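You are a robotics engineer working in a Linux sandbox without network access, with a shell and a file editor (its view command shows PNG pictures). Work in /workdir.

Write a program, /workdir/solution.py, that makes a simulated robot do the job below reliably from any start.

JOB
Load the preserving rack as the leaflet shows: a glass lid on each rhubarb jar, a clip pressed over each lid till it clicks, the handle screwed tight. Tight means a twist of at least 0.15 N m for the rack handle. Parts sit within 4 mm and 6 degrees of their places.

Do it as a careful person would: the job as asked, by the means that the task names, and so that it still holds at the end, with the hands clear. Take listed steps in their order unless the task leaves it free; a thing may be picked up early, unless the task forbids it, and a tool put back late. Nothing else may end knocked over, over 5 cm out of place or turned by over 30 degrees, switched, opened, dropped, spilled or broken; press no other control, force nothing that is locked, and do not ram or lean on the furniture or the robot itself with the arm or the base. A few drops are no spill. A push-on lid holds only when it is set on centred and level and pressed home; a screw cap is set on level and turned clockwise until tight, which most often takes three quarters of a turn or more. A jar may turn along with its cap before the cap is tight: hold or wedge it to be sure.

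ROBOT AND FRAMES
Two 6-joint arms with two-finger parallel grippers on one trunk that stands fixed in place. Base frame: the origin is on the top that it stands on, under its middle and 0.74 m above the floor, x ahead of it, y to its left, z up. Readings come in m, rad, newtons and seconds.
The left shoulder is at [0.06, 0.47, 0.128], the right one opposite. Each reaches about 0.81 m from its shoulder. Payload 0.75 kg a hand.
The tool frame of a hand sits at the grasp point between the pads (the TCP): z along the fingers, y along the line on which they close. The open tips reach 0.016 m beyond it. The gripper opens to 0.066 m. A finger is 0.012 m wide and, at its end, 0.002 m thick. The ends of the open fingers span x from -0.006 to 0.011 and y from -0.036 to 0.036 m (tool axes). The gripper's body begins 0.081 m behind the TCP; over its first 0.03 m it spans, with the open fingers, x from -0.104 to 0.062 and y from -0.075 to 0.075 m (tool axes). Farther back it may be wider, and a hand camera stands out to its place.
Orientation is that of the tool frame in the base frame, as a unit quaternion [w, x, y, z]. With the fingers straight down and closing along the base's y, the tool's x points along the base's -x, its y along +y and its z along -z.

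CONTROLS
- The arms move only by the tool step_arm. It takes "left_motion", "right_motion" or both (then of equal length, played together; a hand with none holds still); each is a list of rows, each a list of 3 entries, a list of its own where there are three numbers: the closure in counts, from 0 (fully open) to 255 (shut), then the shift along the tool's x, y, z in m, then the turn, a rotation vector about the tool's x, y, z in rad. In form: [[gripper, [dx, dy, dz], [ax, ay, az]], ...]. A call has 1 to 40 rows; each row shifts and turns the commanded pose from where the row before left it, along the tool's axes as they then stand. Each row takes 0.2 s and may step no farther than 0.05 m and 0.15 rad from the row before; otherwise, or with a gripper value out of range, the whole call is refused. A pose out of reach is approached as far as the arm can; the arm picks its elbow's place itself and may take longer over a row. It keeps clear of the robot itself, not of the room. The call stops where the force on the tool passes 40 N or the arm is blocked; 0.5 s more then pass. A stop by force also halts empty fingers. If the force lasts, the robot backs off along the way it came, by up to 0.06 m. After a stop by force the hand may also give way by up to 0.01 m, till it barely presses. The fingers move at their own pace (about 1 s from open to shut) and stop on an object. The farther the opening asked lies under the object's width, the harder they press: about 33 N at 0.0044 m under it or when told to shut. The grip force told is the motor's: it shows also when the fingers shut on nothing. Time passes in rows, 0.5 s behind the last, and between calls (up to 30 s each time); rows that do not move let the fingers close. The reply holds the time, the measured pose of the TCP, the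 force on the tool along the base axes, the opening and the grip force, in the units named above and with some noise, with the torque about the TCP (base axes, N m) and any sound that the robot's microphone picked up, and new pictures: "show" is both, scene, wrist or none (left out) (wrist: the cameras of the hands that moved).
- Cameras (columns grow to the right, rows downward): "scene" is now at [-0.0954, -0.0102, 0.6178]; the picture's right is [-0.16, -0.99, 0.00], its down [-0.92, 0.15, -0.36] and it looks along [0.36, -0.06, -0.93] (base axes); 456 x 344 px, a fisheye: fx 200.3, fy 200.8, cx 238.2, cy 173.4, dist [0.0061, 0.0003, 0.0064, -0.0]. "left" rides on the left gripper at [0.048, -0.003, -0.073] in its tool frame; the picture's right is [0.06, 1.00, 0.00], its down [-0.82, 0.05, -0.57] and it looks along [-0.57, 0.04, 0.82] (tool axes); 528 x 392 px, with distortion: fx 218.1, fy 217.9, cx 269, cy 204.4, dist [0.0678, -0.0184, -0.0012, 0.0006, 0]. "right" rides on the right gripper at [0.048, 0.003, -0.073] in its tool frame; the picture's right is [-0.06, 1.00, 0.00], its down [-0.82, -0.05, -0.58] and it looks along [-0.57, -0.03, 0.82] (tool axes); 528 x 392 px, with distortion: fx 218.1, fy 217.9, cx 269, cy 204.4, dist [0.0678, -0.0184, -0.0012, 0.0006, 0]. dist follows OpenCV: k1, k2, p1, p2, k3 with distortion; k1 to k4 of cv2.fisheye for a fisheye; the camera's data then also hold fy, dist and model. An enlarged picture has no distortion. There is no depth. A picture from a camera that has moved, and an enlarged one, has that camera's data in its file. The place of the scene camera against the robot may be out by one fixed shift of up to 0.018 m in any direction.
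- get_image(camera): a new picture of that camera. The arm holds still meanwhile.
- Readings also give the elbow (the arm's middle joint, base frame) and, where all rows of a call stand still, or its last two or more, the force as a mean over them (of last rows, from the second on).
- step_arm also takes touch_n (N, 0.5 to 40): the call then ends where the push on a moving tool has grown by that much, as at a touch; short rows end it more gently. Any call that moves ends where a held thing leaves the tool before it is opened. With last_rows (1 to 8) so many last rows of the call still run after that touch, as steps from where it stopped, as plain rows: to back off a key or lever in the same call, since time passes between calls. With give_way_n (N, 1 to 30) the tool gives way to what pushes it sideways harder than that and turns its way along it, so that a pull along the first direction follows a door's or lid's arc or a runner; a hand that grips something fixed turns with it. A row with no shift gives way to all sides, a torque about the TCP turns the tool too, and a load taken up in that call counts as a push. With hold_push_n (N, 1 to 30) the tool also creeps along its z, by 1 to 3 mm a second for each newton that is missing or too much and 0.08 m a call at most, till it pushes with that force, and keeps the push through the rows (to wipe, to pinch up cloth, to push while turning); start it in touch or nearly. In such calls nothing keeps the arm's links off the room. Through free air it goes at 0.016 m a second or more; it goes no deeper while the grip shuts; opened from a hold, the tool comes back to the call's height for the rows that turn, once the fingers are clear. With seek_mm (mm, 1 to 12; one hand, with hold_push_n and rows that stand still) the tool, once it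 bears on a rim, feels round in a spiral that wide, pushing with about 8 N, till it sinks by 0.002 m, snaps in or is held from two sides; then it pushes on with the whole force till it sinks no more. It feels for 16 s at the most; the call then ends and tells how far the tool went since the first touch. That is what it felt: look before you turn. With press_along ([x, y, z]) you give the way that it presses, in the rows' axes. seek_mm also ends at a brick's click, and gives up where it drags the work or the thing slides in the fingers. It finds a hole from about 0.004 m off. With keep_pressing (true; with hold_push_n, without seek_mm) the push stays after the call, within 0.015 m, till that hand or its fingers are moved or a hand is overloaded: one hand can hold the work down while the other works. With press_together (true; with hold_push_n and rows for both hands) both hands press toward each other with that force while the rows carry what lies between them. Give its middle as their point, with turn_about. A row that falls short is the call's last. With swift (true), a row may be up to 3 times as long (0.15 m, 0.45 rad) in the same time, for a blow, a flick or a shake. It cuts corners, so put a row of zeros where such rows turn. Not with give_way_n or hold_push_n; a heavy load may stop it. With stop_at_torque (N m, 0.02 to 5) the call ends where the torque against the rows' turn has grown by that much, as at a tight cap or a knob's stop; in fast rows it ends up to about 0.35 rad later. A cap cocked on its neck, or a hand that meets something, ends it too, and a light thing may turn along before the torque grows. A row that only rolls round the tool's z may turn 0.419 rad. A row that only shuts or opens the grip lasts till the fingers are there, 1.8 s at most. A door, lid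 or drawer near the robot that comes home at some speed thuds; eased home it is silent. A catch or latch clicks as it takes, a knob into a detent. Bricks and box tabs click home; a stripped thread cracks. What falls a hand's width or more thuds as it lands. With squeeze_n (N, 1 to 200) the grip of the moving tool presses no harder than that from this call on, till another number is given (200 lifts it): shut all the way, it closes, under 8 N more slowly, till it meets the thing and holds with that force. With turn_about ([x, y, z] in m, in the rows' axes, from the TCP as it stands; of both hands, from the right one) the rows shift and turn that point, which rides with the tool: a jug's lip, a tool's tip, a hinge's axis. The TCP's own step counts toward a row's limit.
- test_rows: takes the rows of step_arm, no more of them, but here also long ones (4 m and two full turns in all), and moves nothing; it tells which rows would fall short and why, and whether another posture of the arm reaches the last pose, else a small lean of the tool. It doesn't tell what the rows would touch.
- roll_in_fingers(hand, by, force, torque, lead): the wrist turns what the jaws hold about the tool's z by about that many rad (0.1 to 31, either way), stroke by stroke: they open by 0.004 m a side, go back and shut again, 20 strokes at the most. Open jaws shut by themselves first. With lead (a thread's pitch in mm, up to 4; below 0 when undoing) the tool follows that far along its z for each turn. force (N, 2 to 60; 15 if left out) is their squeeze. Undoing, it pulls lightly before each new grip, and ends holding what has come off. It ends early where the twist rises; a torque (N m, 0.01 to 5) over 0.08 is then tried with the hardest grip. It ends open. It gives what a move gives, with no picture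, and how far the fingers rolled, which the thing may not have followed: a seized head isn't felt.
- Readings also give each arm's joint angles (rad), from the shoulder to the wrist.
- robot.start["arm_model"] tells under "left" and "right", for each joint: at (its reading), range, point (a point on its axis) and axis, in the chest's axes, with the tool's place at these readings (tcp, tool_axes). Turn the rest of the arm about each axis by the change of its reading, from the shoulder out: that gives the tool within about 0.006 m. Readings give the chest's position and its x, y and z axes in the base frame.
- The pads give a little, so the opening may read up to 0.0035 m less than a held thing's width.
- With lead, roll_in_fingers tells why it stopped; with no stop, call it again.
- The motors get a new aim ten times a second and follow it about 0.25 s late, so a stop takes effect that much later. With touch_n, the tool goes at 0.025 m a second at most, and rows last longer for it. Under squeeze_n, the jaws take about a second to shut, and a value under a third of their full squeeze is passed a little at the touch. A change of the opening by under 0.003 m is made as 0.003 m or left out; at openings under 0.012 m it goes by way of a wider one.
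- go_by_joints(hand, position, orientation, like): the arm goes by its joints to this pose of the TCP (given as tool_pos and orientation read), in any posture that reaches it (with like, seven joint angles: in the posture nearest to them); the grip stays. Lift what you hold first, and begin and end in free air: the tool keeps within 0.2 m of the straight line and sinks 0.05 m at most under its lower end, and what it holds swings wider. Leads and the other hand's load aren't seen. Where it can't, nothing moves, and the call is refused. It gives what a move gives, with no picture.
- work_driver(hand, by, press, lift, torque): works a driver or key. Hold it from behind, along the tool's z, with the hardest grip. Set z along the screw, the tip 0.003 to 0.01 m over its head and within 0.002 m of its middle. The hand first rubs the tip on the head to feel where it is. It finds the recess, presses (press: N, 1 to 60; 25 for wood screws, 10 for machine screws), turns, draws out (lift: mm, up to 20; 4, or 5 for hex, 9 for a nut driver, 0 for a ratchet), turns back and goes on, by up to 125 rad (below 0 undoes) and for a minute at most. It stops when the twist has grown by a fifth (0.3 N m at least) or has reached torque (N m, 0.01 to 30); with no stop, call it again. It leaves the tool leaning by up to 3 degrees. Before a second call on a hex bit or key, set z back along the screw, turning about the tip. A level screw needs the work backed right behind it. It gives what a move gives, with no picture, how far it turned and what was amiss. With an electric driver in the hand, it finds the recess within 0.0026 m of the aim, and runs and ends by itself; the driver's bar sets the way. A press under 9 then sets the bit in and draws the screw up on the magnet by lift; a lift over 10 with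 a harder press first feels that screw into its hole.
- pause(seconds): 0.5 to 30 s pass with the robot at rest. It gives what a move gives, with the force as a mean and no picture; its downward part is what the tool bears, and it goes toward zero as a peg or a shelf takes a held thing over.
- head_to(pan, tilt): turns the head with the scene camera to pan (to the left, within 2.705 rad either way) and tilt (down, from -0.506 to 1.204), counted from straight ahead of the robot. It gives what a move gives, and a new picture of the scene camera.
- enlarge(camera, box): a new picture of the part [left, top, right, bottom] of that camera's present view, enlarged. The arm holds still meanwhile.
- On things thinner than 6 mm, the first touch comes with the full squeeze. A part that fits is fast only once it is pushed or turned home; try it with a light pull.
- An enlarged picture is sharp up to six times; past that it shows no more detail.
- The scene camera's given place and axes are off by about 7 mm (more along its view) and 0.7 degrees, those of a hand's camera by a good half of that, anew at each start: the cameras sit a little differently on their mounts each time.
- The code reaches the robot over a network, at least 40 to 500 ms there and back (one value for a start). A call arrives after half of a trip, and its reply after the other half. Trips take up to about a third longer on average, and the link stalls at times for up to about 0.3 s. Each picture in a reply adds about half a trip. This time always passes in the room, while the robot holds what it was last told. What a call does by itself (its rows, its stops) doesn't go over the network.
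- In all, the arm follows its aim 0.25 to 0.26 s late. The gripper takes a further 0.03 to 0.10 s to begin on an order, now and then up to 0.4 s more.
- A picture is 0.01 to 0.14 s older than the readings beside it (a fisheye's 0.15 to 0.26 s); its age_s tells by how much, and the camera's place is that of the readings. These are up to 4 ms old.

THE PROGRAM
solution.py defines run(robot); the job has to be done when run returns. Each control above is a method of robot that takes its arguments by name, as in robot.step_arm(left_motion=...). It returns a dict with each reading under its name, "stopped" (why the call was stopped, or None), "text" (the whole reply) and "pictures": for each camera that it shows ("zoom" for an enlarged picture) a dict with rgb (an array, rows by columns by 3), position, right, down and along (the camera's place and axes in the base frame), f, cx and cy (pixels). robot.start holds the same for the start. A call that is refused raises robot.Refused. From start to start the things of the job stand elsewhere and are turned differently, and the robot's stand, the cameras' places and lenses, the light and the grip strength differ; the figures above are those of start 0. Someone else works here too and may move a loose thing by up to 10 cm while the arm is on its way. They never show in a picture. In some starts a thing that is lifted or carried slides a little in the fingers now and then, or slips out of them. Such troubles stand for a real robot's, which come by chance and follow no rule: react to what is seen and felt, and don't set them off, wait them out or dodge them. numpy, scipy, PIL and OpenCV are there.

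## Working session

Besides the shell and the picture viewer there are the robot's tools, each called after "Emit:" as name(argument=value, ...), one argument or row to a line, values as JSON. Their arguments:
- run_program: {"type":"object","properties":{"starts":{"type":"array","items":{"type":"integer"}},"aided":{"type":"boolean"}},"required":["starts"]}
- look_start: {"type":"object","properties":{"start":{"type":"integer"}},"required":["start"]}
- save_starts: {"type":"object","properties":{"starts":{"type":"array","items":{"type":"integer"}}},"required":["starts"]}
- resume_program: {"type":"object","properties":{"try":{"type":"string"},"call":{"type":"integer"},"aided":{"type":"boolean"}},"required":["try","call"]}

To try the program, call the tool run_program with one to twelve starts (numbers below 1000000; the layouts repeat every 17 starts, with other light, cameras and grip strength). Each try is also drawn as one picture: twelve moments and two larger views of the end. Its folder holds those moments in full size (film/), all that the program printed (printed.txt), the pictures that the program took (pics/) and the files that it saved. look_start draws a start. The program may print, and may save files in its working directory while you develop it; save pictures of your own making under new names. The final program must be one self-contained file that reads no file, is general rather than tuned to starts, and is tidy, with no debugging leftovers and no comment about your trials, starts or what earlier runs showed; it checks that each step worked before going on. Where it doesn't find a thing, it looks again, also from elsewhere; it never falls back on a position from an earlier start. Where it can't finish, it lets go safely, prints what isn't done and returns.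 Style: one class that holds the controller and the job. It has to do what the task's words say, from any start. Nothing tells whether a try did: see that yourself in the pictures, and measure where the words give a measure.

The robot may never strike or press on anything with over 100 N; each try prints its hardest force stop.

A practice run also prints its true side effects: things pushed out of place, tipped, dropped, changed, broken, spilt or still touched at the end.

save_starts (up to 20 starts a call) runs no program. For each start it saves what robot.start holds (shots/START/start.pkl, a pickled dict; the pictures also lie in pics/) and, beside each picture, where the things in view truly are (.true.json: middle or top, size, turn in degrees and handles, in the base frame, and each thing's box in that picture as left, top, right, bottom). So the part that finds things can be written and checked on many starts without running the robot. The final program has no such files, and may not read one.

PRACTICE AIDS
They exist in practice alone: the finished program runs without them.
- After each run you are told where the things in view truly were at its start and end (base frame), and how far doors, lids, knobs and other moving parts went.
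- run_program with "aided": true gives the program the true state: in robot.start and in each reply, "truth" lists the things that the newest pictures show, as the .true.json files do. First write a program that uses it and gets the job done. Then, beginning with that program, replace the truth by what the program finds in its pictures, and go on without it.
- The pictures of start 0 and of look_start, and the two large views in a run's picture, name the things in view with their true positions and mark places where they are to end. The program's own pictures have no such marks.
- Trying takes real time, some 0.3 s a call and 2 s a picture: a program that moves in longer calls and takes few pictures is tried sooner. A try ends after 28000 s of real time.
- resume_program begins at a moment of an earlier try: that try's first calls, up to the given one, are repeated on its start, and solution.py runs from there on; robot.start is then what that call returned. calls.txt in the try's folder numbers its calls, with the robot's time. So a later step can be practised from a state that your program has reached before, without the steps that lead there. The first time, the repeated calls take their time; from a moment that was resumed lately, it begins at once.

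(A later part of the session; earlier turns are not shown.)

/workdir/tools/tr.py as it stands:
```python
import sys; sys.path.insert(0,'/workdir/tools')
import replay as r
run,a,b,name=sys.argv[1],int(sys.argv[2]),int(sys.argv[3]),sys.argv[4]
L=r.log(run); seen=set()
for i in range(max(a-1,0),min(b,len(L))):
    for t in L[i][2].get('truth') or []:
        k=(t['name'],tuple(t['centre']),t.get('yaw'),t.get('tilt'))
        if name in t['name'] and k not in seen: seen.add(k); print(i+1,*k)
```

Emit:
run_program(
  starts=[106,107,108,109,111,114,115,116,118,119,122,123],
  aided=true,
)

```text
start 106: the simulator could not run this start; take another

start 107: the program ran to its end; ended at 1455 s after 746 calls; force stops 0; side effects: none; picture: runs/032_start107/film.png
truly, at the start (base frame, m): preserving rack middle [0.338, 0.11, 0.014], turned 37.0 degrees; rhubarb jar middle [0.159, -0.11, 0.047], turned 57.0 degrees; glass lid middle [0.612, 0.134, 0.018], turned 47.0 degrees; rhubarb jar middle [0.24, -0.049, 0.047], turned 25.0 degrees; glass lid middle [0.668, 0.208, 0.018], turned 47.0 degrees; rhubarb jar middle [0.223, -0.209, 0.047], turned 70.0 degrees; glass lid middle [0.543, 0.199, 0.018], turned 47.0 degrees; rhubarb jar middle [0.308, -0.138, 0.047], turned 37.0 degrees; glass lid middle [0.598, 0.273, 0.018], turned 47.0 degrees; spring clip middle [0.76, 0.263, 0.029], turned 51.0 degrees; spring clip middle [0.714, 0.306, 0.029], turned 42.0 degrees; spring clip middle [0.669, 0.348, 0.029], turned 49.0 degrees; spring clip middle [0.623, 0.39, 0.029], turned 44.0 degrees; rack handle middle [0.057, -0.148, 0.08], turned 45.0 degrees; preserving rack leaflet middle [0.274, 0.355, 0.133], turned 47.0 degrees;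 jar board middle [0.191, -0.141, 0.025], turned 45.0 degrees
truly, at the end (base frame, m): preserving rack middle [0.338, 0.11, 0.014], turned 37.0 degrees; rhubarb jar middle [0.401, 0.1, 0.045], turned 87.0 degrees; glass lid middle [0.347, 0.174, 0.085], turned 40.0 degrees; rhubarb jar middle [0.347, 0.173, 0.045], turned 56.0 degrees; glass lid middle [0.401, 0.099, 0.085], turned 18.0 degrees; rhubarb jar middle [0.33, 0.047, 0.045], turned 94.0 degrees; glass lid middle [0.276, 0.118, 0.085], turned 18.0 degrees; rhubarb jar middle [0.275, 0.119, 0.045], turned 59.0 degrees; glass lid middle [0.331, 0.047, 0.085], turned 10.0 degrees; spring clip middle [0.401, 0.1, 0.088], turned 38.0 degrees; spring clip middle [0.347, 0.173, 0.088], turned 38.0 degrees; spring clip middle [0.33, 0.047, 0.088], turned 37.0 degrees; spring clip middle [0.275, 0.119, 0.088], turned 38.0 degrees; rack handle middle [0.384, 0.046, 0.016], turned 40.0 degrees; preserving rack leaflet middle [0.289, 0.35, 0.133], turned 50.0 degrees; citrus press lever middle [0.631, 0.786, 0.386], turned to 80.0 degrees (shut 80.0, open 0.0)
truly, parts that move: citrus press lever turns from 80 (shut) to 0 (open) degrees: 80 at the start, 80 to 80 on the way, 80 at the end
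At 1042 s: the handle does not sit right.
At 1156 s: no handle is in sight.
At 1268 s: no handle is in sight.
At 1378 s: no handle is in sight.
Not done: setting the handle on, screwing the handle tight.

start 108: the program ran to its end; ended at 1117 s after 754 calls; force stops 0; side effects: none; picture: runs/032_start108/film.png
truly, at the start (base frame, m): preserving rack middle [0.334, 0.105, 0.014], turned 63.0 degrees; rhubarb jar middle [0.176, -0.122, 0.047], turned 56.0 degrees; glass lid middle [0.575, 0.152, 0.018], turned 43.0 degrees; rhubarb jar middle [0.258, -0.063, 0.047], turned 24.0 degrees; glass lid middle [0.635, 0.222, 0.018], turned 43.0 degrees; rhubarb jar middle [0.238, -0.221, 0.047], turned 69.0 degrees; glass lid middle [0.51, 0.221, 0.018], turned 43.0 degrees; rhubarb jar middle [0.324, -0.152, 0.047], turned 36.0 degrees; glass lid middle [0.57, 0.291, 0.018], turned 43.0 degrees; spring clip middle [0.731, 0.271, 0.029], turned 47.0 degrees; spring clip middle [0.688, 0.316, 0.029], turned 38.0 degrees; spring clip middle [0.646, 0.361, 0.029], turned 45.0 degrees; spring clip middle [0.603, 0.406, 0.029], turned 40.0 degrees; rack handle middle [0.073, -0.159, 0.08], turned 44.0 degrees; preserving rack leaflet middle [0.219, 0.338, 0.133], turned 45.0 degrees; jar board middle [0.207, -0.154, 0.025], turned 44.0 degrees
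truly, at the end (base frame, m): preserving rack middle [0.334, 0.105, 0.014], turned 63.0 degrees; rhubarb jar middle [0.394, 0.124, 0.045], turned 85.0 degrees; glass lid middle [0.314, 0.163, 0.085], turned 25.0 degrees; rhubarb jar middle [0.314, 0.164, 0.045], turned 42.0 degrees; glass lid middle [0.395, 0.125, 0.085], turned 23.0 degrees; rhubarb jar middle [0.354, 0.045, 0.045], turned 92.0 degrees; glass lid middle [0.274, 0.086, 0.085], turned 13.0 degrees; rhubarb jar middle [0.274, 0.085, 0.045], turned 56.0 degrees; glass lid middle [0.354, 0.045, 0.085], turned -4.0 degrees; spring clip middle [0.394, 0.124, 0.088], turned 63.0 degrees; spring clip middle [0.314, 0.164, 0.088], turned 63.0 degrees; spring clip middle [0.354, 0.045, 0.088], turned 62.0 degrees; spring clip middle [0.274, 0.085, 0.088], turned 63.0 degrees; rack handle middle [0.334, 0.105, 0.086], turned 117.0 degrees; preserving rack leaflet middle [0.227, 0.337, 0.133], turned 46.0 degrees; citrus press lever middle [0.631, 0.786, 0.386], turned to 80.0 degrees (shut 80.0, open 0.0)
truly, parts that move: citrus press lever turns from 80 (shut) to 0 (open) degrees: 80 at the start, 80 to 80 on the way, 80 at the end
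The rack is loaded and its handle is tight.

start 109: the simulator could not run this start; take another

start 111: the program ran to its end; ended at 1330 s after 753 calls; force stops 0; side effects: none; picture: runs/032_start111/film.png
truly, at the start (base frame, m): preserving rack middle [0.329, 0.122, 0.014], turned 47.0 degrees; rhubarb jar middle [0.165, -0.109, 0.047], turned 50.0 degrees; glass lid middle [0.586, 0.14, 0.018], turned 44.0 degrees; rhubarb jar middle [0.254, -0.06, 0.047], turned 18.0 degrees; glass lid middle [0.645, 0.212, 0.018], turned 44.0 degrees; rhubarb jar middle [0.216, -0.215, 0.047], turned 63.0 degrees; glass lid middle [0.52, 0.209, 0.018], turned 44.0 degrees; rhubarb jar middle [0.309, -0.156, 0.047], turned 30.0 degrees; glass lid middle [0.579, 0.28, 0.018], turned 44.0 degrees; spring clip middle [0.74, 0.261, 0.029], turned 48.0 degrees; spring clip middle [0.697, 0.306, 0.029], turned 39.0 degrees; spring clip middle [0.654, 0.351, 0.029], turned 46.0 degrees; spring clip middle [0.611, 0.395, 0.029], turned 41.0 degrees; rack handle middle [0.059, -0.135, 0.08], turned 38.0 degrees; preserving rack leaflet middle [0.221, 0.292, 0.136], turned 55.0 degrees; lid board middle [0.599, 0.271, 0.005], turned 44.0 degrees
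truly, at the end (base frame, m): preserving rack middle [0.326, 0.123, 0.014], turned 45.0 degrees; rhubarb jar middle [0.391, 0.123, 0.045], turned 77.0 degrees; glass lid middle [0.328, 0.186, 0.085], turned 32.0 degrees; rhubarb jar middle [0.327, 0.186, 0.045], turned 34.0 degrees; glass lid middle [0.391, 0.124, 0.085], turned 23.0 degrees; rhubarb jar middle [0.328, 0.06, 0.045], turned 75.0 degrees; glass lid middle [0.261, 0.122, 0.085], turned 10.0 degrees; rhubarb jar middle [0.262, 0.122, 0.045], turned 32.0 degrees; glass lid middle [0.328, 0.061, 0.085], turned 4.0 degrees; spring clip middle [0.391, 0.123, 0.088], turned 44.0 degrees; spring clip middle [0.327, 0.186, 0.088], turned 44.0 degrees; spring clip middle [0.328, 0.06, 0.088], turned 45.0 degrees; spring clip middle [0.262, 0.122, 0.088], turned 45.0 degrees; rack handle middle [0.326, 0.123, 0.086], turned 97.0 degrees; preserving rack leaflet middle [0.224, 0.292, 0.133], turned 45.0 degrees; citrus press lever middle [0.631, 0.786, 0.386], turned to 80.0 degrees (shut 80.0, open 0.0)
truly, parts that move: citrus press lever turns from 80 (shut) to 0 (open) degrees: 80 at the start, 80 to 80 on the way, 80 at the end
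At 229 s: the jar is not where it was.
The rack is loaded and its handle is tight.

start 114: the program ran to its end; ended at 1205 s after 769 calls; force stops 0; side effects: none; picture: runs/032_start114/film.png
truly, at the start (base frame, m): preserving rack middle [0.36, 0.105, 0.014], turned 48.0 degrees; rhubarb jar middle [0.172, -0.12, 0.047], turned 55.0 degrees; glass lid middle [0.609, 0.127, 0.018], turned 47.0 degrees; rhubarb jar middle [0.256, -0.064, 0.047], turned 23.0 degrees; glass lid middle [0.665, 0.201, 0.018], turned 47.0 degrees; rhubarb jar middle [0.232, -0.222, 0.047], turned 68.0 degrees; glass lid middle [0.54, 0.192, 0.018], turned 47.0 degrees; rhubarb jar middle [0.32, -0.155, 0.047], turned 35.0 degrees; glass lid middle [0.595, 0.266, 0.018], turned 47.0 degrees; spring clip middle [0.757, 0.255, 0.029], turned 51.0 degrees; spring clip middle [0.712, 0.298, 0.029], turned 42.0 degrees; spring clip middle [0.667, 0.34, 0.029], turned 49.0 degrees; spring clip middle [0.622, 0.383, 0.029], turned 44.0 degrees; rack handle middle [0.068, -0.155, 0.08], turned 43.0 degrees; jar board middle [0.203, -0.153, 0.025], turned 43.0 degrees; preserving rack leaflet middle [0.191, 0.243, 0.133], turned 42.0 degrees
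truly, at the end (base frame, m): preserving rack middle [0.356, 0.106, 0.014], turned 46.0 degrees; rhubarb jar middle [0.42, 0.106, 0.045], turned 83.0 degrees; glass lid middle [0.355, 0.168, 0.085], turned 37.0 degrees; rhubarb jar middle [0.355, 0.169, 0.045], turned 53.0 degrees; glass lid middle [0.421, 0.106, 0.085], turned 14.0 degrees; rhubarb jar middle [0.357, 0.043, 0.045], turned 85.0 degrees; glass lid middle [0.294, 0.107, 0.085], turned 15.0 degrees; rhubarb jar middle [0.293, 0.107, 0.045], turned 52.0 degrees; glass lid middle [0.357, 0.044, 0.085], turned 13.0 degrees; spring clip middle [0.42, 0.106, 0.088], turned 44.0 degrees; spring clip middle [0.355, 0.169, 0.088], turned 48.0 degrees; spring clip middle [0.357, 0.043, 0.088], turned 45.0 degrees; spring clip middle [0.293, 0.107, 0.088], turned 45.0 degrees; rack handle middle [0.356, 0.106, 0.086], turned 93.0 degrees; preserving rack leaflet middle [0.191, 0.244, 0.133], turned 46.0 degrees; citrus press lever middle [0.631, 0.786, 0.386], turned to 80.0 degrees (shut 80.0, open 0.0)
truly, parts that move: citrus press lever turns from 80 (shut) to 0 (open) degrees: 80 at the start, 80 to 80 on the way, 80 at the end
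The rack is loaded and its handle is tight.

start 115: the program ran to its end; ended at 1367 s after 821 calls; force stops 0; side effects: none; picture: runs/032_start115/film.png
truly, at the start (base frame, m): preserving rack middle [0.345, 0.104, 0.014], turned 36.0 degrees; rhubarb jar middle [0.158, -0.107, 0.047], turned 60.0 degrees; glass lid middle [0.582, 0.166, 0.018], turned 45.0 degrees; rhubarb jar middle [0.236, -0.042, 0.047], turned 28.0 degrees; glass lid middle [0.64, 0.238, 0.018], turned 45.0 degrees; rhubarb jar middle [0.227, -0.202, 0.047], turned 73.0 degrees; glass lid middle [0.515, 0.233, 0.018], turned 45.0 degrees; rhubarb jar middle [0.308, -0.126, 0.047], turned 40.0 degrees; glass lid middle [0.572, 0.305, 0.018], turned 45.0 degrees; spring clip middle [0.734, 0.29, 0.029], turned 49.0 degrees; spring clip middle [0.69, 0.334, 0.029], turned 40.0 degrees; spring clip middle [0.646, 0.377, 0.029], turned 47.0 degrees; spring clip middle [0.602, 0.421, 0.029], turned 42.0 degrees; rack handle middle [0.058, -0.151, 0.08], turned 48.0 degrees; preserving rack leaflet middle [0.139, 0.242, 0.133], turned 38.0 degrees; jar board middle [0.191, -0.137, 0.025], turned 48.0 degrees
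truly, at the end (base frame, m): preserving rack middle [0.345, 0.104, 0.014], turned 36.0 degrees; rhubarb jar middle [0.408, 0.092, 0.045], turned 92.0 degrees; glass lid middle [0.356, 0.167, 0.085], turned 31.0 degrees; rhubarb jar middle [0.356, 0.166, 0.045], turned 63.0 degrees; glass lid middle [0.407, 0.092, 0.085], turned 49.0 degrees; rhubarb jar middle [0.335, 0.041, 0.045], turned 86.0 degrees; glass lid middle [0.283, 0.112, 0.085], turned 15.0 degrees; rhubarb jar middle [0.283, 0.113, 0.045], turned 67.0 degrees; glass lid middle [0.335, 0.041, 0.085], turned 4.0 degrees; spring clip middle [0.408, 0.092, 0.088], turned 36.0 degrees; spring clip middle [0.356, 0.166, 0.088], turned 37.0 degrees; spring clip middle [0.283, 0.113, 0.088], turned 37.0 degrees; spring clip middle [0.335, 0.041, 0.088], turned 35.0 degrees; rack handle middle [0.345, 0.104, 0.086], turned 87.0 degrees; preserving rack leaflet middle [0.139, 0.249, 0.133], turned 48.0 degrees; lid board middle [0.593, 0.297, 0.005], turned 45.0 degrees
truly, parts that move: citrus press lever turns from 80 (shut) to 0 (open) degrees: 80 at the start, 80 to 80 on the way, 80 at the end
At 510 s: the lid slipped out of the fingers.
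At 593 s: the lid slipped out of the fingers.
The rack is loaded and its handle is tight.

start 116: the program ran to its end; ended at 1499 s after 813 calls; force stops 0; side effects: none; picture: runs/032_start116/film.png
truly, at the start (base frame, m): preserving rack middle [0.368, 0.128, 0.014], turned 59.0 degrees; rhubarb jar middle [0.164, -0.117, 0.047], turned 61.0 degrees; glass lid middle [0.604, 0.135, 0.018], turned 46.0 degrees; rhubarb jar middle [0.241, -0.051, 0.047], turned 29.0 degrees; glass lid middle [0.661, 0.208, 0.018], turned 46.0 degrees; rhubarb jar middle [0.234, -0.211, 0.047], turned 74.0 degrees; glass lid middle [0.536, 0.201, 0.018], turned 46.0 degrees; rhubarb jar middle [0.314, -0.134, 0.047], turned 41.0 degrees; glass lid middle [0.593, 0.274, 0.018], turned 46.0 degrees; spring clip middle [0.754, 0.261, 0.029], turned 50.0 degrees; spring clip middle [0.71, 0.305, 0.029], turned 41.0 degrees; spring clip middle [0.665, 0.348, 0.029], turned 48.0 degrees; spring clip middle [0.62, 0.391, 0.029], turned 43.0 degrees; rack handle middle [0.064, -0.163, 0.08], turned 49.0 degrees; preserving rack leaflet middle [0.275, 0.359, 0.133], turned 43.0 degrees; lid board middle [0.613, 0.266, 0.005], turned 46.0 degrees
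truly, at the end (base frame, m): preserving rack middle [0.367, 0.128, 0.014], turned 58.0 degrees; rhubarb jar middle [0.43, 0.143, 0.045], turned 100.0 degrees; glass lid middle [0.355, 0.19, 0.085], turned 35.0 degrees; rhubarb jar middle [0.354, 0.19, 0.045], turned 54.0 degrees; glass lid middle [0.429, 0.143, 0.085], turned 24.0 degrees; rhubarb jar middle [0.383, 0.066, 0.045], turned 106.0 degrees; glass lid middle [0.307, 0.114, 0.085], turned 15.0 degrees; rhubarb jar middle [0.306, 0.114, 0.045], turned 72.0 degrees; glass lid middle [0.383, 0.066, 0.085], turned 15.0 degrees; spring clip middle [0.43, 0.143, 0.088], turned 58.0 degrees; spring clip middle [0.354, 0.19, 0.088], turned 56.0 degrees; spring clip middle [0.383, 0.066, 0.088], turned 58.0 degrees; spring clip middle [0.306, 0.114, 0.088], turned 58.0 degrees; rack handle middle [0.367, 0.128, 0.086], turned 96.0 degrees; preserving rack leaflet middle [0.271, 0.362, 0.133], turned 45.0 degrees; citrus press lever middle [0.631, 0.786, 0.386], turned to 80.0 degrees (shut 80.0, open 0.0)
truly, parts that move: citrus press lever turns from 80 (shut) to 0 (open) degrees: 80 at the start, 80 to 80 on the way, 80 at the end
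The rack is loaded and its handle is tight.

start 118: the simulator could not run this start; take another

start 119: the program ran to its end; ended at 1089 s after 800 calls; force stops 0; side effects: none; picture: runs/032_start119/film.png
truly, at the start (base frame, m): preserving rack middle [0.358, 0.12, 0.014], turned 35.0 degrees; rhubarb jar middle [0.184, -0.119, 0.047], turned 54.0 degrees; glass lid middle [0.621, 0.126, 0.018], turned 46.0 degrees; rhubarb jar middle [0.269, -0.064, 0.047], turned 22.0 degrees; glass lid middle [0.677, 0.2, 0.018], turned 46.0 degrees; rhubarb jar middle [0.242, -0.222, 0.047], turned 67.0 degrees; glass lid middle [0.552, 0.191, 0.018], turned 46.0 degrees; rhubarb jar middle [0.331, -0.156, 0.047], turned 34.0 degrees; glass lid middle [0.608, 0.265, 0.018], turned 46.0 degrees; spring clip middle [0.77, 0.254, 0.029], turned 50.0 degrees; spring clip middle [0.725, 0.296, 0.029], turned 41.0 degrees; spring clip middle [0.68, 0.339, 0.029], turned 48.0 degrees; spring clip middle [0.635, 0.382, 0.029], turned 43.0 degrees; rack handle middle [0.08, -0.152, 0.08], turned 42.0 degrees; preserving rack leaflet middle [0.145, 0.254, 0.133], turned 46.0 degrees; lid board middle [0.628, 0.257, 0.005], turned 46.0 degrees
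truly, at the end (base frame, m): preserving rack middle [0.358, 0.12, 0.014], turned 35.0 degrees; rhubarb jar middle [0.422, 0.11, 0.045], turned 87.0 degrees; glass lid middle [0.369, 0.183, 0.085], turned 38.0 degrees; rhubarb jar middle [0.369, 0.183, 0.045], turned 53.0 degrees; glass lid middle [0.422, 0.11, 0.085], turned 16.0 degrees; rhubarb jar middle [0.348, 0.058, 0.045], turned 84.0 degrees; glass lid middle [0.296, 0.133, 0.085], turned 14.0 degrees; rhubarb jar middle [0.296, 0.132, 0.045], turned 62.0 degrees; glass lid middle [0.349, 0.058, 0.085], turned 15.0 degrees; spring clip middle [0.422, 0.11, 0.088], turned 37.0 degrees; spring clip middle [0.369, 0.183, 0.088], turned 36.0 degrees; spring clip middle [0.348, 0.058, 0.088], turned 36.0 degrees; spring clip middle [0.296, 0.132, 0.088], turned 35.0 degrees; rack handle middle [0.358, 0.12, 0.086], turned 83.0 degrees; preserving rack leaflet middle [0.139, 0.26, 0.133], turned 47.0 degrees; lid board middle [0.629, 0.257, 0.005], turned 46.0 degrees
The rack is loaded and its handle is tight.

start 122: the program ran to its end; ended at 1269 s after 883 calls; force stops 0; side effects: none; picture: runs/032_start122/film.png
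truly, at the start (base frame, m): preserving rack middle [0.374, 0.111, 0.014], turned 60.0 degrees; rhubarb jar middle [0.159, -0.107, 0.047], turned 48.0 degrees; glass lid middle [0.582, 0.156, 0.018], turned 39.0 degrees; rhubarb jar middle [0.249, -0.06, 0.047], turned 16.0 degrees; glass lid middle [0.647, 0.222, 0.018], turned 39.0 degrees; rhubarb jar middle [0.207, -0.214, 0.047], turned 61.0 degrees; glass lid middle [0.522, 0.23, 0.018], turned 39.0 degrees; rhubarb jar middle [0.302, -0.157, 0.047], turned 28.0 degrees; glass lid middle [0.587, 0.296, 0.018], turned 39.0 degrees; spring clip middle [0.746, 0.263, 0.029], turned 43.0 degrees; spring clip middle [0.707, 0.311, 0.029], turned 34.0 degrees; spring clip middle [0.668, 0.36, 0.029], turned 41.0 degrees; spring clip middle [0.629, 0.408, 0.029], turned 36.0 degrees; rack handle middle [0.052, -0.129, 0.08], turned 36.0 degrees; preserving rack leaflet middle [0.257, 0.342, 0.133], turned 37.0 degrees; lid board middle [0.606, 0.285, 0.005], turned 39.0 degrees
truly, at the end (base frame, m): preserving rack middle [0.374, 0.11, 0.014], turned 59.0 degrees; rhubarb jar middle [0.436, 0.126, 0.045], turned 82.0 degrees; glass lid middle [0.358, 0.173, 0.085], turned 30.0 degrees; rhubarb jar middle [0.358, 0.173, 0.045], turned 43.0 degrees; glass lid middle [0.436, 0.127, 0.085], turned 15.0 degrees; rhubarb jar middle [0.39, 0.048, 0.045], turned 90.0 degrees; glass lid middle [0.311, 0.096, 0.085], turned 10.0 degrees; rhubarb jar middle [0.312, 0.095, 0.045], turned 48.0 degrees; glass lid middle [0.391, 0.048, 0.085], turned 8.0 degrees; spring clip middle [0.436, 0.126, 0.088], turned 58.0 degrees; spring clip middle [0.358, 0.173, 0.088], turned 58.0 degrees; spring clip middle [0.39, 0.048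, 0.088], turned 58.0 degrees; spring clip middle [0.312, 0.095, 0.088], turned 60.0 degrees; rack handle middle [0.374, 0.11, 0.086], turned 99.0 degrees; preserving rack leaflet middle [0.253, 0.342, 0.133], turned 40.0 degrees; citrus press lever middle [0.631, 0.786, 0.386], turned to 80.0 degrees (shut 80.0, open 0.0)
truly, parts that move: citrus press lever turns from 80 (shut) to 0 (open) degrees: 80 at the start, 80 to 80 on the way, 80 at the end
At 317 s: the jar is not where it was.
The rack is loaded and its handle is tight.

start 123: the program ran to its end; ended at 1073 s after 748 calls; force stops 0; side effects: none; picture: runs/032_start123/film.png
truly, at the start (base frame, m): preserving rack middle [0.379, 0.111, 0.014], turned 29.0 degrees; rhubarb jar middle [0.159, -0.11, 0.047], turned 57.0 degrees; glass lid middle [0.594, 0.152, 0.018], turned 39.0 degrees; rhubarb jar middle [0.24, -0.049, 0.047], turned 25.0 degrees; glass lid middle [0.658, 0.218, 0.018], turned 39.0 degrees; rhubarb jar middle [0.223, -0.209, 0.047], turned 70.0 degrees; glass lid middle [0.533, 0.226, 0.018], turned 39.0 degrees; rhubarb jar middle [0.308, -0.138, 0.047], turned 37.0 degrees; glass lid middle [0.598, 0.292, 0.018], turned 39.0 degrees; spring clip middle [0.757, 0.26, 0.029], turned 43.0 degrees; spring clip middle [0.718, 0.308, 0.029], turned 34.0 degrees; spring clip middle [0.678, 0.356, 0.029], turned 41.0 degrees; spring clip middle [0.639, 0.404, 0.029], turned 36.0 degrees; rack handle middle [0.057, -0.148, 0.08], turned 45.0 degrees; preserving rack leaflet middle [0.183, 0.263, 0.133], turned 43.0 degrees; jar board middle [0.191, -0.141, 0.025], turned 45.0 degrees
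truly, at the end (base frame, m): preserving rack middle [0.38, 0.111, 0.014], turned 29.0 degrees; rhubarb jar middle [0.442, 0.094, 0.045], turned 110.0 degrees; glass lid middle [0.396, 0.171, 0.085], turned 30.0 degrees; rhubarb jar middle [0.397, 0.172, 0.045], turned 58.0 degrees; glass lid middle [0.442, 0.093, 0.085], turned 21.0 degrees; rhubarb jar middle [0.362, 0.051, 0.045], turned 105.0 degrees; glass lid middle [0.318, 0.128, 0.085], turned 12.0 degrees; rhubarb jar middle [0.318, 0.128, 0.045], turned 73.0 degrees; glass lid middle [0.362, 0.052, 0.085], turned 2.0 degrees; spring clip middle [0.442, 0.094, 0.088], turned 28.0 degrees; spring clip middle [0.397, 0.172, 0.088], turned 30.0 degrees; spring clip middle [0.318, 0.128, 0.088], turned 30.0 degrees; spring clip middle [0.362, 0.051, 0.088], turned 31.0 degrees; rack handle middle [0.38, 0.111, 0.086], turned 81.0 degrees; preserving rack leaflet middle [0.186, 0.251, 0.133], turned 40.0 degrees; citrus press lever middle [0.631, 0.786, 0.386], turned to 80.0 degrees (shut 80.0, open 0.0)
truly, parts that move: citrus press lever turns from 80 (shut) to 0 (open) degrees: 80 at the start, 80 to 80 on the way, 80 at the end
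The rack is loaded and its handle is tight.
```

```bash
cd /workdir; r=032_start107; n=$(grep "DONE clip 4" runs/$r/notes.txt | cut -d' ' -f1); m=$(grep TROUBLE runs/$r/notes.txt | head -1 | cut -d' ' -f1); awk -v a=$((n)) -v b=$((m)) '$1>=a && $1<=b' runs/$r/notes.txt | grep -v "glide" | uniq | cut -c1-170; python3 tools/tr.py $r $((m-40)) $m handle | tail -26
```

```text
561 DONE clip 4 t 931
563 locate handle shift [-1.2 -4.8 -3.1] turn [-0.3  0.1 -0.1] q 0.43 skew [-4.4 -2.9 -0. ]
565 locate handle shift [ 0.2  0.2 -0.4] turn [-0.1 -0.2 -0. ] q 0.41 skew [-4.3 -2.7 -0. ]
569 grip handle 0.0301 25.0
571 held handle shift [ 3.1 -0.9 10.2] turn [ 0.5 -0.6 -0.2] q 0.38 skew [-4.4 -2.6 -0. ]
573 held handle shift [-0.2 -0.5 -0.2] turn [ 0.1  0.2 -0. ] q 0.39 skew [-4.4 -2.6 -0. ]
573 locate rack shift [ 2.1 -3.3 -2.6] turn [ 0.5 -0.   0.5] q 0.56 skew [-4.4 -2.6 -0. ]
575 held handle shift [0.1 0.2 0.7] turn [ 0.  0. -0.] q 0.34 skew [-4.6 -2.9 -0. ]
575 locate rack shift [-0.5  0.4  0.4] turn [ 0.3 -0.3 -0.4] q 0.51 skew [-4.6 -2.9 -0. ]
579 held handle shift [-0.2 -0.1 -0.1] turn [ 0.1  0.  -0.1] q 0.35 skew [-4.9 -2.9 -0. ]
579 locate rack shift [-0.7  0.2  0. ] turn [ 0.1 -0.  -0.3] q 0.48 skew [-4.9 -2.9 -0. ]
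580 TRUE true [0.34, 0.107] foot 0.027 yaw 82.0 tilt 1 true [0.338, 0.11] foot 0.0 yaw 37.0 tilt 0
580 over handle [ 0.2 -0.6  7.6] tilt 0.1
587 lowered 3.1
587 TRUE true [0.342, 0.104] foot 0.027 yaw 82.0 tilt 0 true [0.338, 0.11] foot 0.0 yaw 37.0 tilt 0
587 down handle [ 2.3 -5.5  7.1] tilt 1.1
591 TRUE true [0.339, 0.11] foot 0.03 yaw 82.0 tilt 0 true [0.338, 0.11] foot 0.0 yaw 37.0 tilt 0
591 over handle [-0.8  1.5  9.8] tilt 0.8
597 lowered 1.5
599 held handle shift [ 1.9 -0.3 -0.9] turn [ 0.   0.9 -0. ] q 0.36 skew [-4.9 -2.9 -0. ]
599 TRUE true [0.34, 0.108] foot 0.025 yaw 82.0 tilt 1 true [0.338, 0.11] foot 0.0 yaw 37.0 tilt 0
599 down handle [ 0.4 -0.3  4.7] tilt 0.7
606 TRUE true [0.339, 0.111] foot 0.032 yaw 82.0 tilt 1 true [0.338, 0.11] foot 0.0 yaw 37.0 tilt 0
606 over handle [-0.9  2.2 11.4] tilt 0.9
612 lowered 1.8
614 held handle shift [ 0.1  0.2 -0.1] turn [-0.1  0.   0. ] q 0.35 skew [-4.9 -2.9 -0. ]
614 TRUE true [0.34, 0.11] foot 0.025 yaw 83.0 tilt 1 true [0.338, 0.11] foot 0.0 yaw 37.0 tilt 0
614 down handle [0.3 1.5 5. ] tilt 1.3
621 TRUE true [0.34, 0.11] foot 0.03 yaw 82.0 tilt 1 true [0.338, 0.11] foot 0.0 yaw 37.0 tilt 0
621 over handle [ 0.3 -0.2  9.3] tilt 1.6
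627 lowered 1.5
629 held handle shift [ 1.9 -0.1 -1. ] turn [-0.   1.1  0. ] q 0.33 skew [-4.9 -2.9 -0. ]
629 TRUE true [0.342, 0.107] foot 0.025 yaw 82.0 tilt 0 true [0.338, 0.11] foot 0.0 yaw 37.0 tilt 0
629 down handle [ 1.8 -3.1  4.5] tilt 1.4
633 locate rack shift [-0.7 -1.4  0.3] turn [-2.3 -1.1  0.4] q 0.38 skew [-4.9 -2.9 -0. ]
633 locate rack shift [-0.1  0.3 -0.3] turn [-0.  -0.5  0.3] q 0.39 skew [-4.9 -2.9 -0. ]
633 locate rack shift [8.1 1.1 0.5] turn [ 0.3 -0.1 -7.3] q 0.22 skew [-4.9 -2.9 -0. ]
633 locate rack shift [4.  1.9 0.5] turn [ 0.3 -0.2 -4.6] q 0.15 skew [-4.9 -2.9 -0. ]
633 wide [np.float64(0.44), np.float64(0.39), np.float64(0.22), np.float64(0.15)] [0. 0. 0.]
633 locate rack shift [-0.7 -1.4  0.3] turn [-2.3 -1.1  0.4] q 0.38 skew [-4.9 -2.9 -0. ]
633 locate handle shift [ 0.1 -9.2  4.8] turn [ 0.9 -2.6  0.3] q 0.15 skew [-4.6 -1.5  0. ]
633 inspect handle [ 0.1 -9.2  4.8] [  1.6 -11.5   2. ] [ 2.8 -1.1] 0.15 true [0.384, 0.046] foot -0.005 yaw 40.0 tilt 89
635 locate rack shift [0.4 1.1 2.8] turn [-1.  -0.   0.3] q 0.42 skew [-4.6 -1.5  0. ]
635 locate handle shift [ -1.1 -14.3   5.9] turn [ 3.  -2.5  1.1] q 0.14 skew [-4.2 -1.   0. ]
635 inspect handle [ -1.1 -14.3   5.9] [  0.6 -16.2   2. ] [ 3.9 -1.4] 0.14 true [0.384, 0.046] foot -0.005 yaw 40.0 tilt 89
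635 TROUBLE the handle does not sit right ['load']
596 rack handle (0.34, 0.109, 0.096) 82.0 0
598 rack handle (0.34, 0.108, 0.096) 82.0 1
600 rack handle (0.339, 0.11, 0.103) 82.0 1
601 rack handle (0.339, 0.11, 0.102) 82.0 0
602 rack handle (0.337, 0.111, 0.101) 82.0 1
603 rack handle (0.338, 0.112, 0.101) 82.0 1
604 rack handle (0.339, 0.111, 0.102) 82.0 1
607 rack handle (0.339, 0.109, 0.102) 82.0 0
608 rack handle (0.339, 0.11, 0.099) 82.0 1
609 rack handle (0.339, 0.111, 0.097) 82.0 1
610 rack handle (0.339, 0.11, 0.097) 82.0 1
611 rack handle (0.34, 0.111, 0.096) 83.0 1
613 rack handle (0.34, 0.11, 0.096) 83.0 1
615 rack handle (0.338, 0.11, 0.103) 82.0 1
616 rack handle (0.339, 0.107, 0.103) 82.0 1
617 rack handle (0.34, 0.11, 0.1) 82.0 1
619 rack handle (0.339, 0.109, 0.1) 82.0 0
620 rack handle (0.339, 0.109, 0.1) 82.0 1
622 rack handle (0.342, 0.109, 0.1) 82.0 1
623 rack handle (0.342, 0.109, 0.097) 82.0 1
624 rack handle (0.342, 0.109, 0.096) 82.0 1
625 rack handle (0.341, 0.108, 0.096) 82.0 1
626 rack handle (0.342, 0.107, 0.096) 82.0 1
628 rack handle (0.342, 0.107, 0.096) 82.0 0
630 rack handle (0.386, 0.048, 0.02) 49.0 86
631 rack handle (0.384, 0.046, 0.016) 40.0 89
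```

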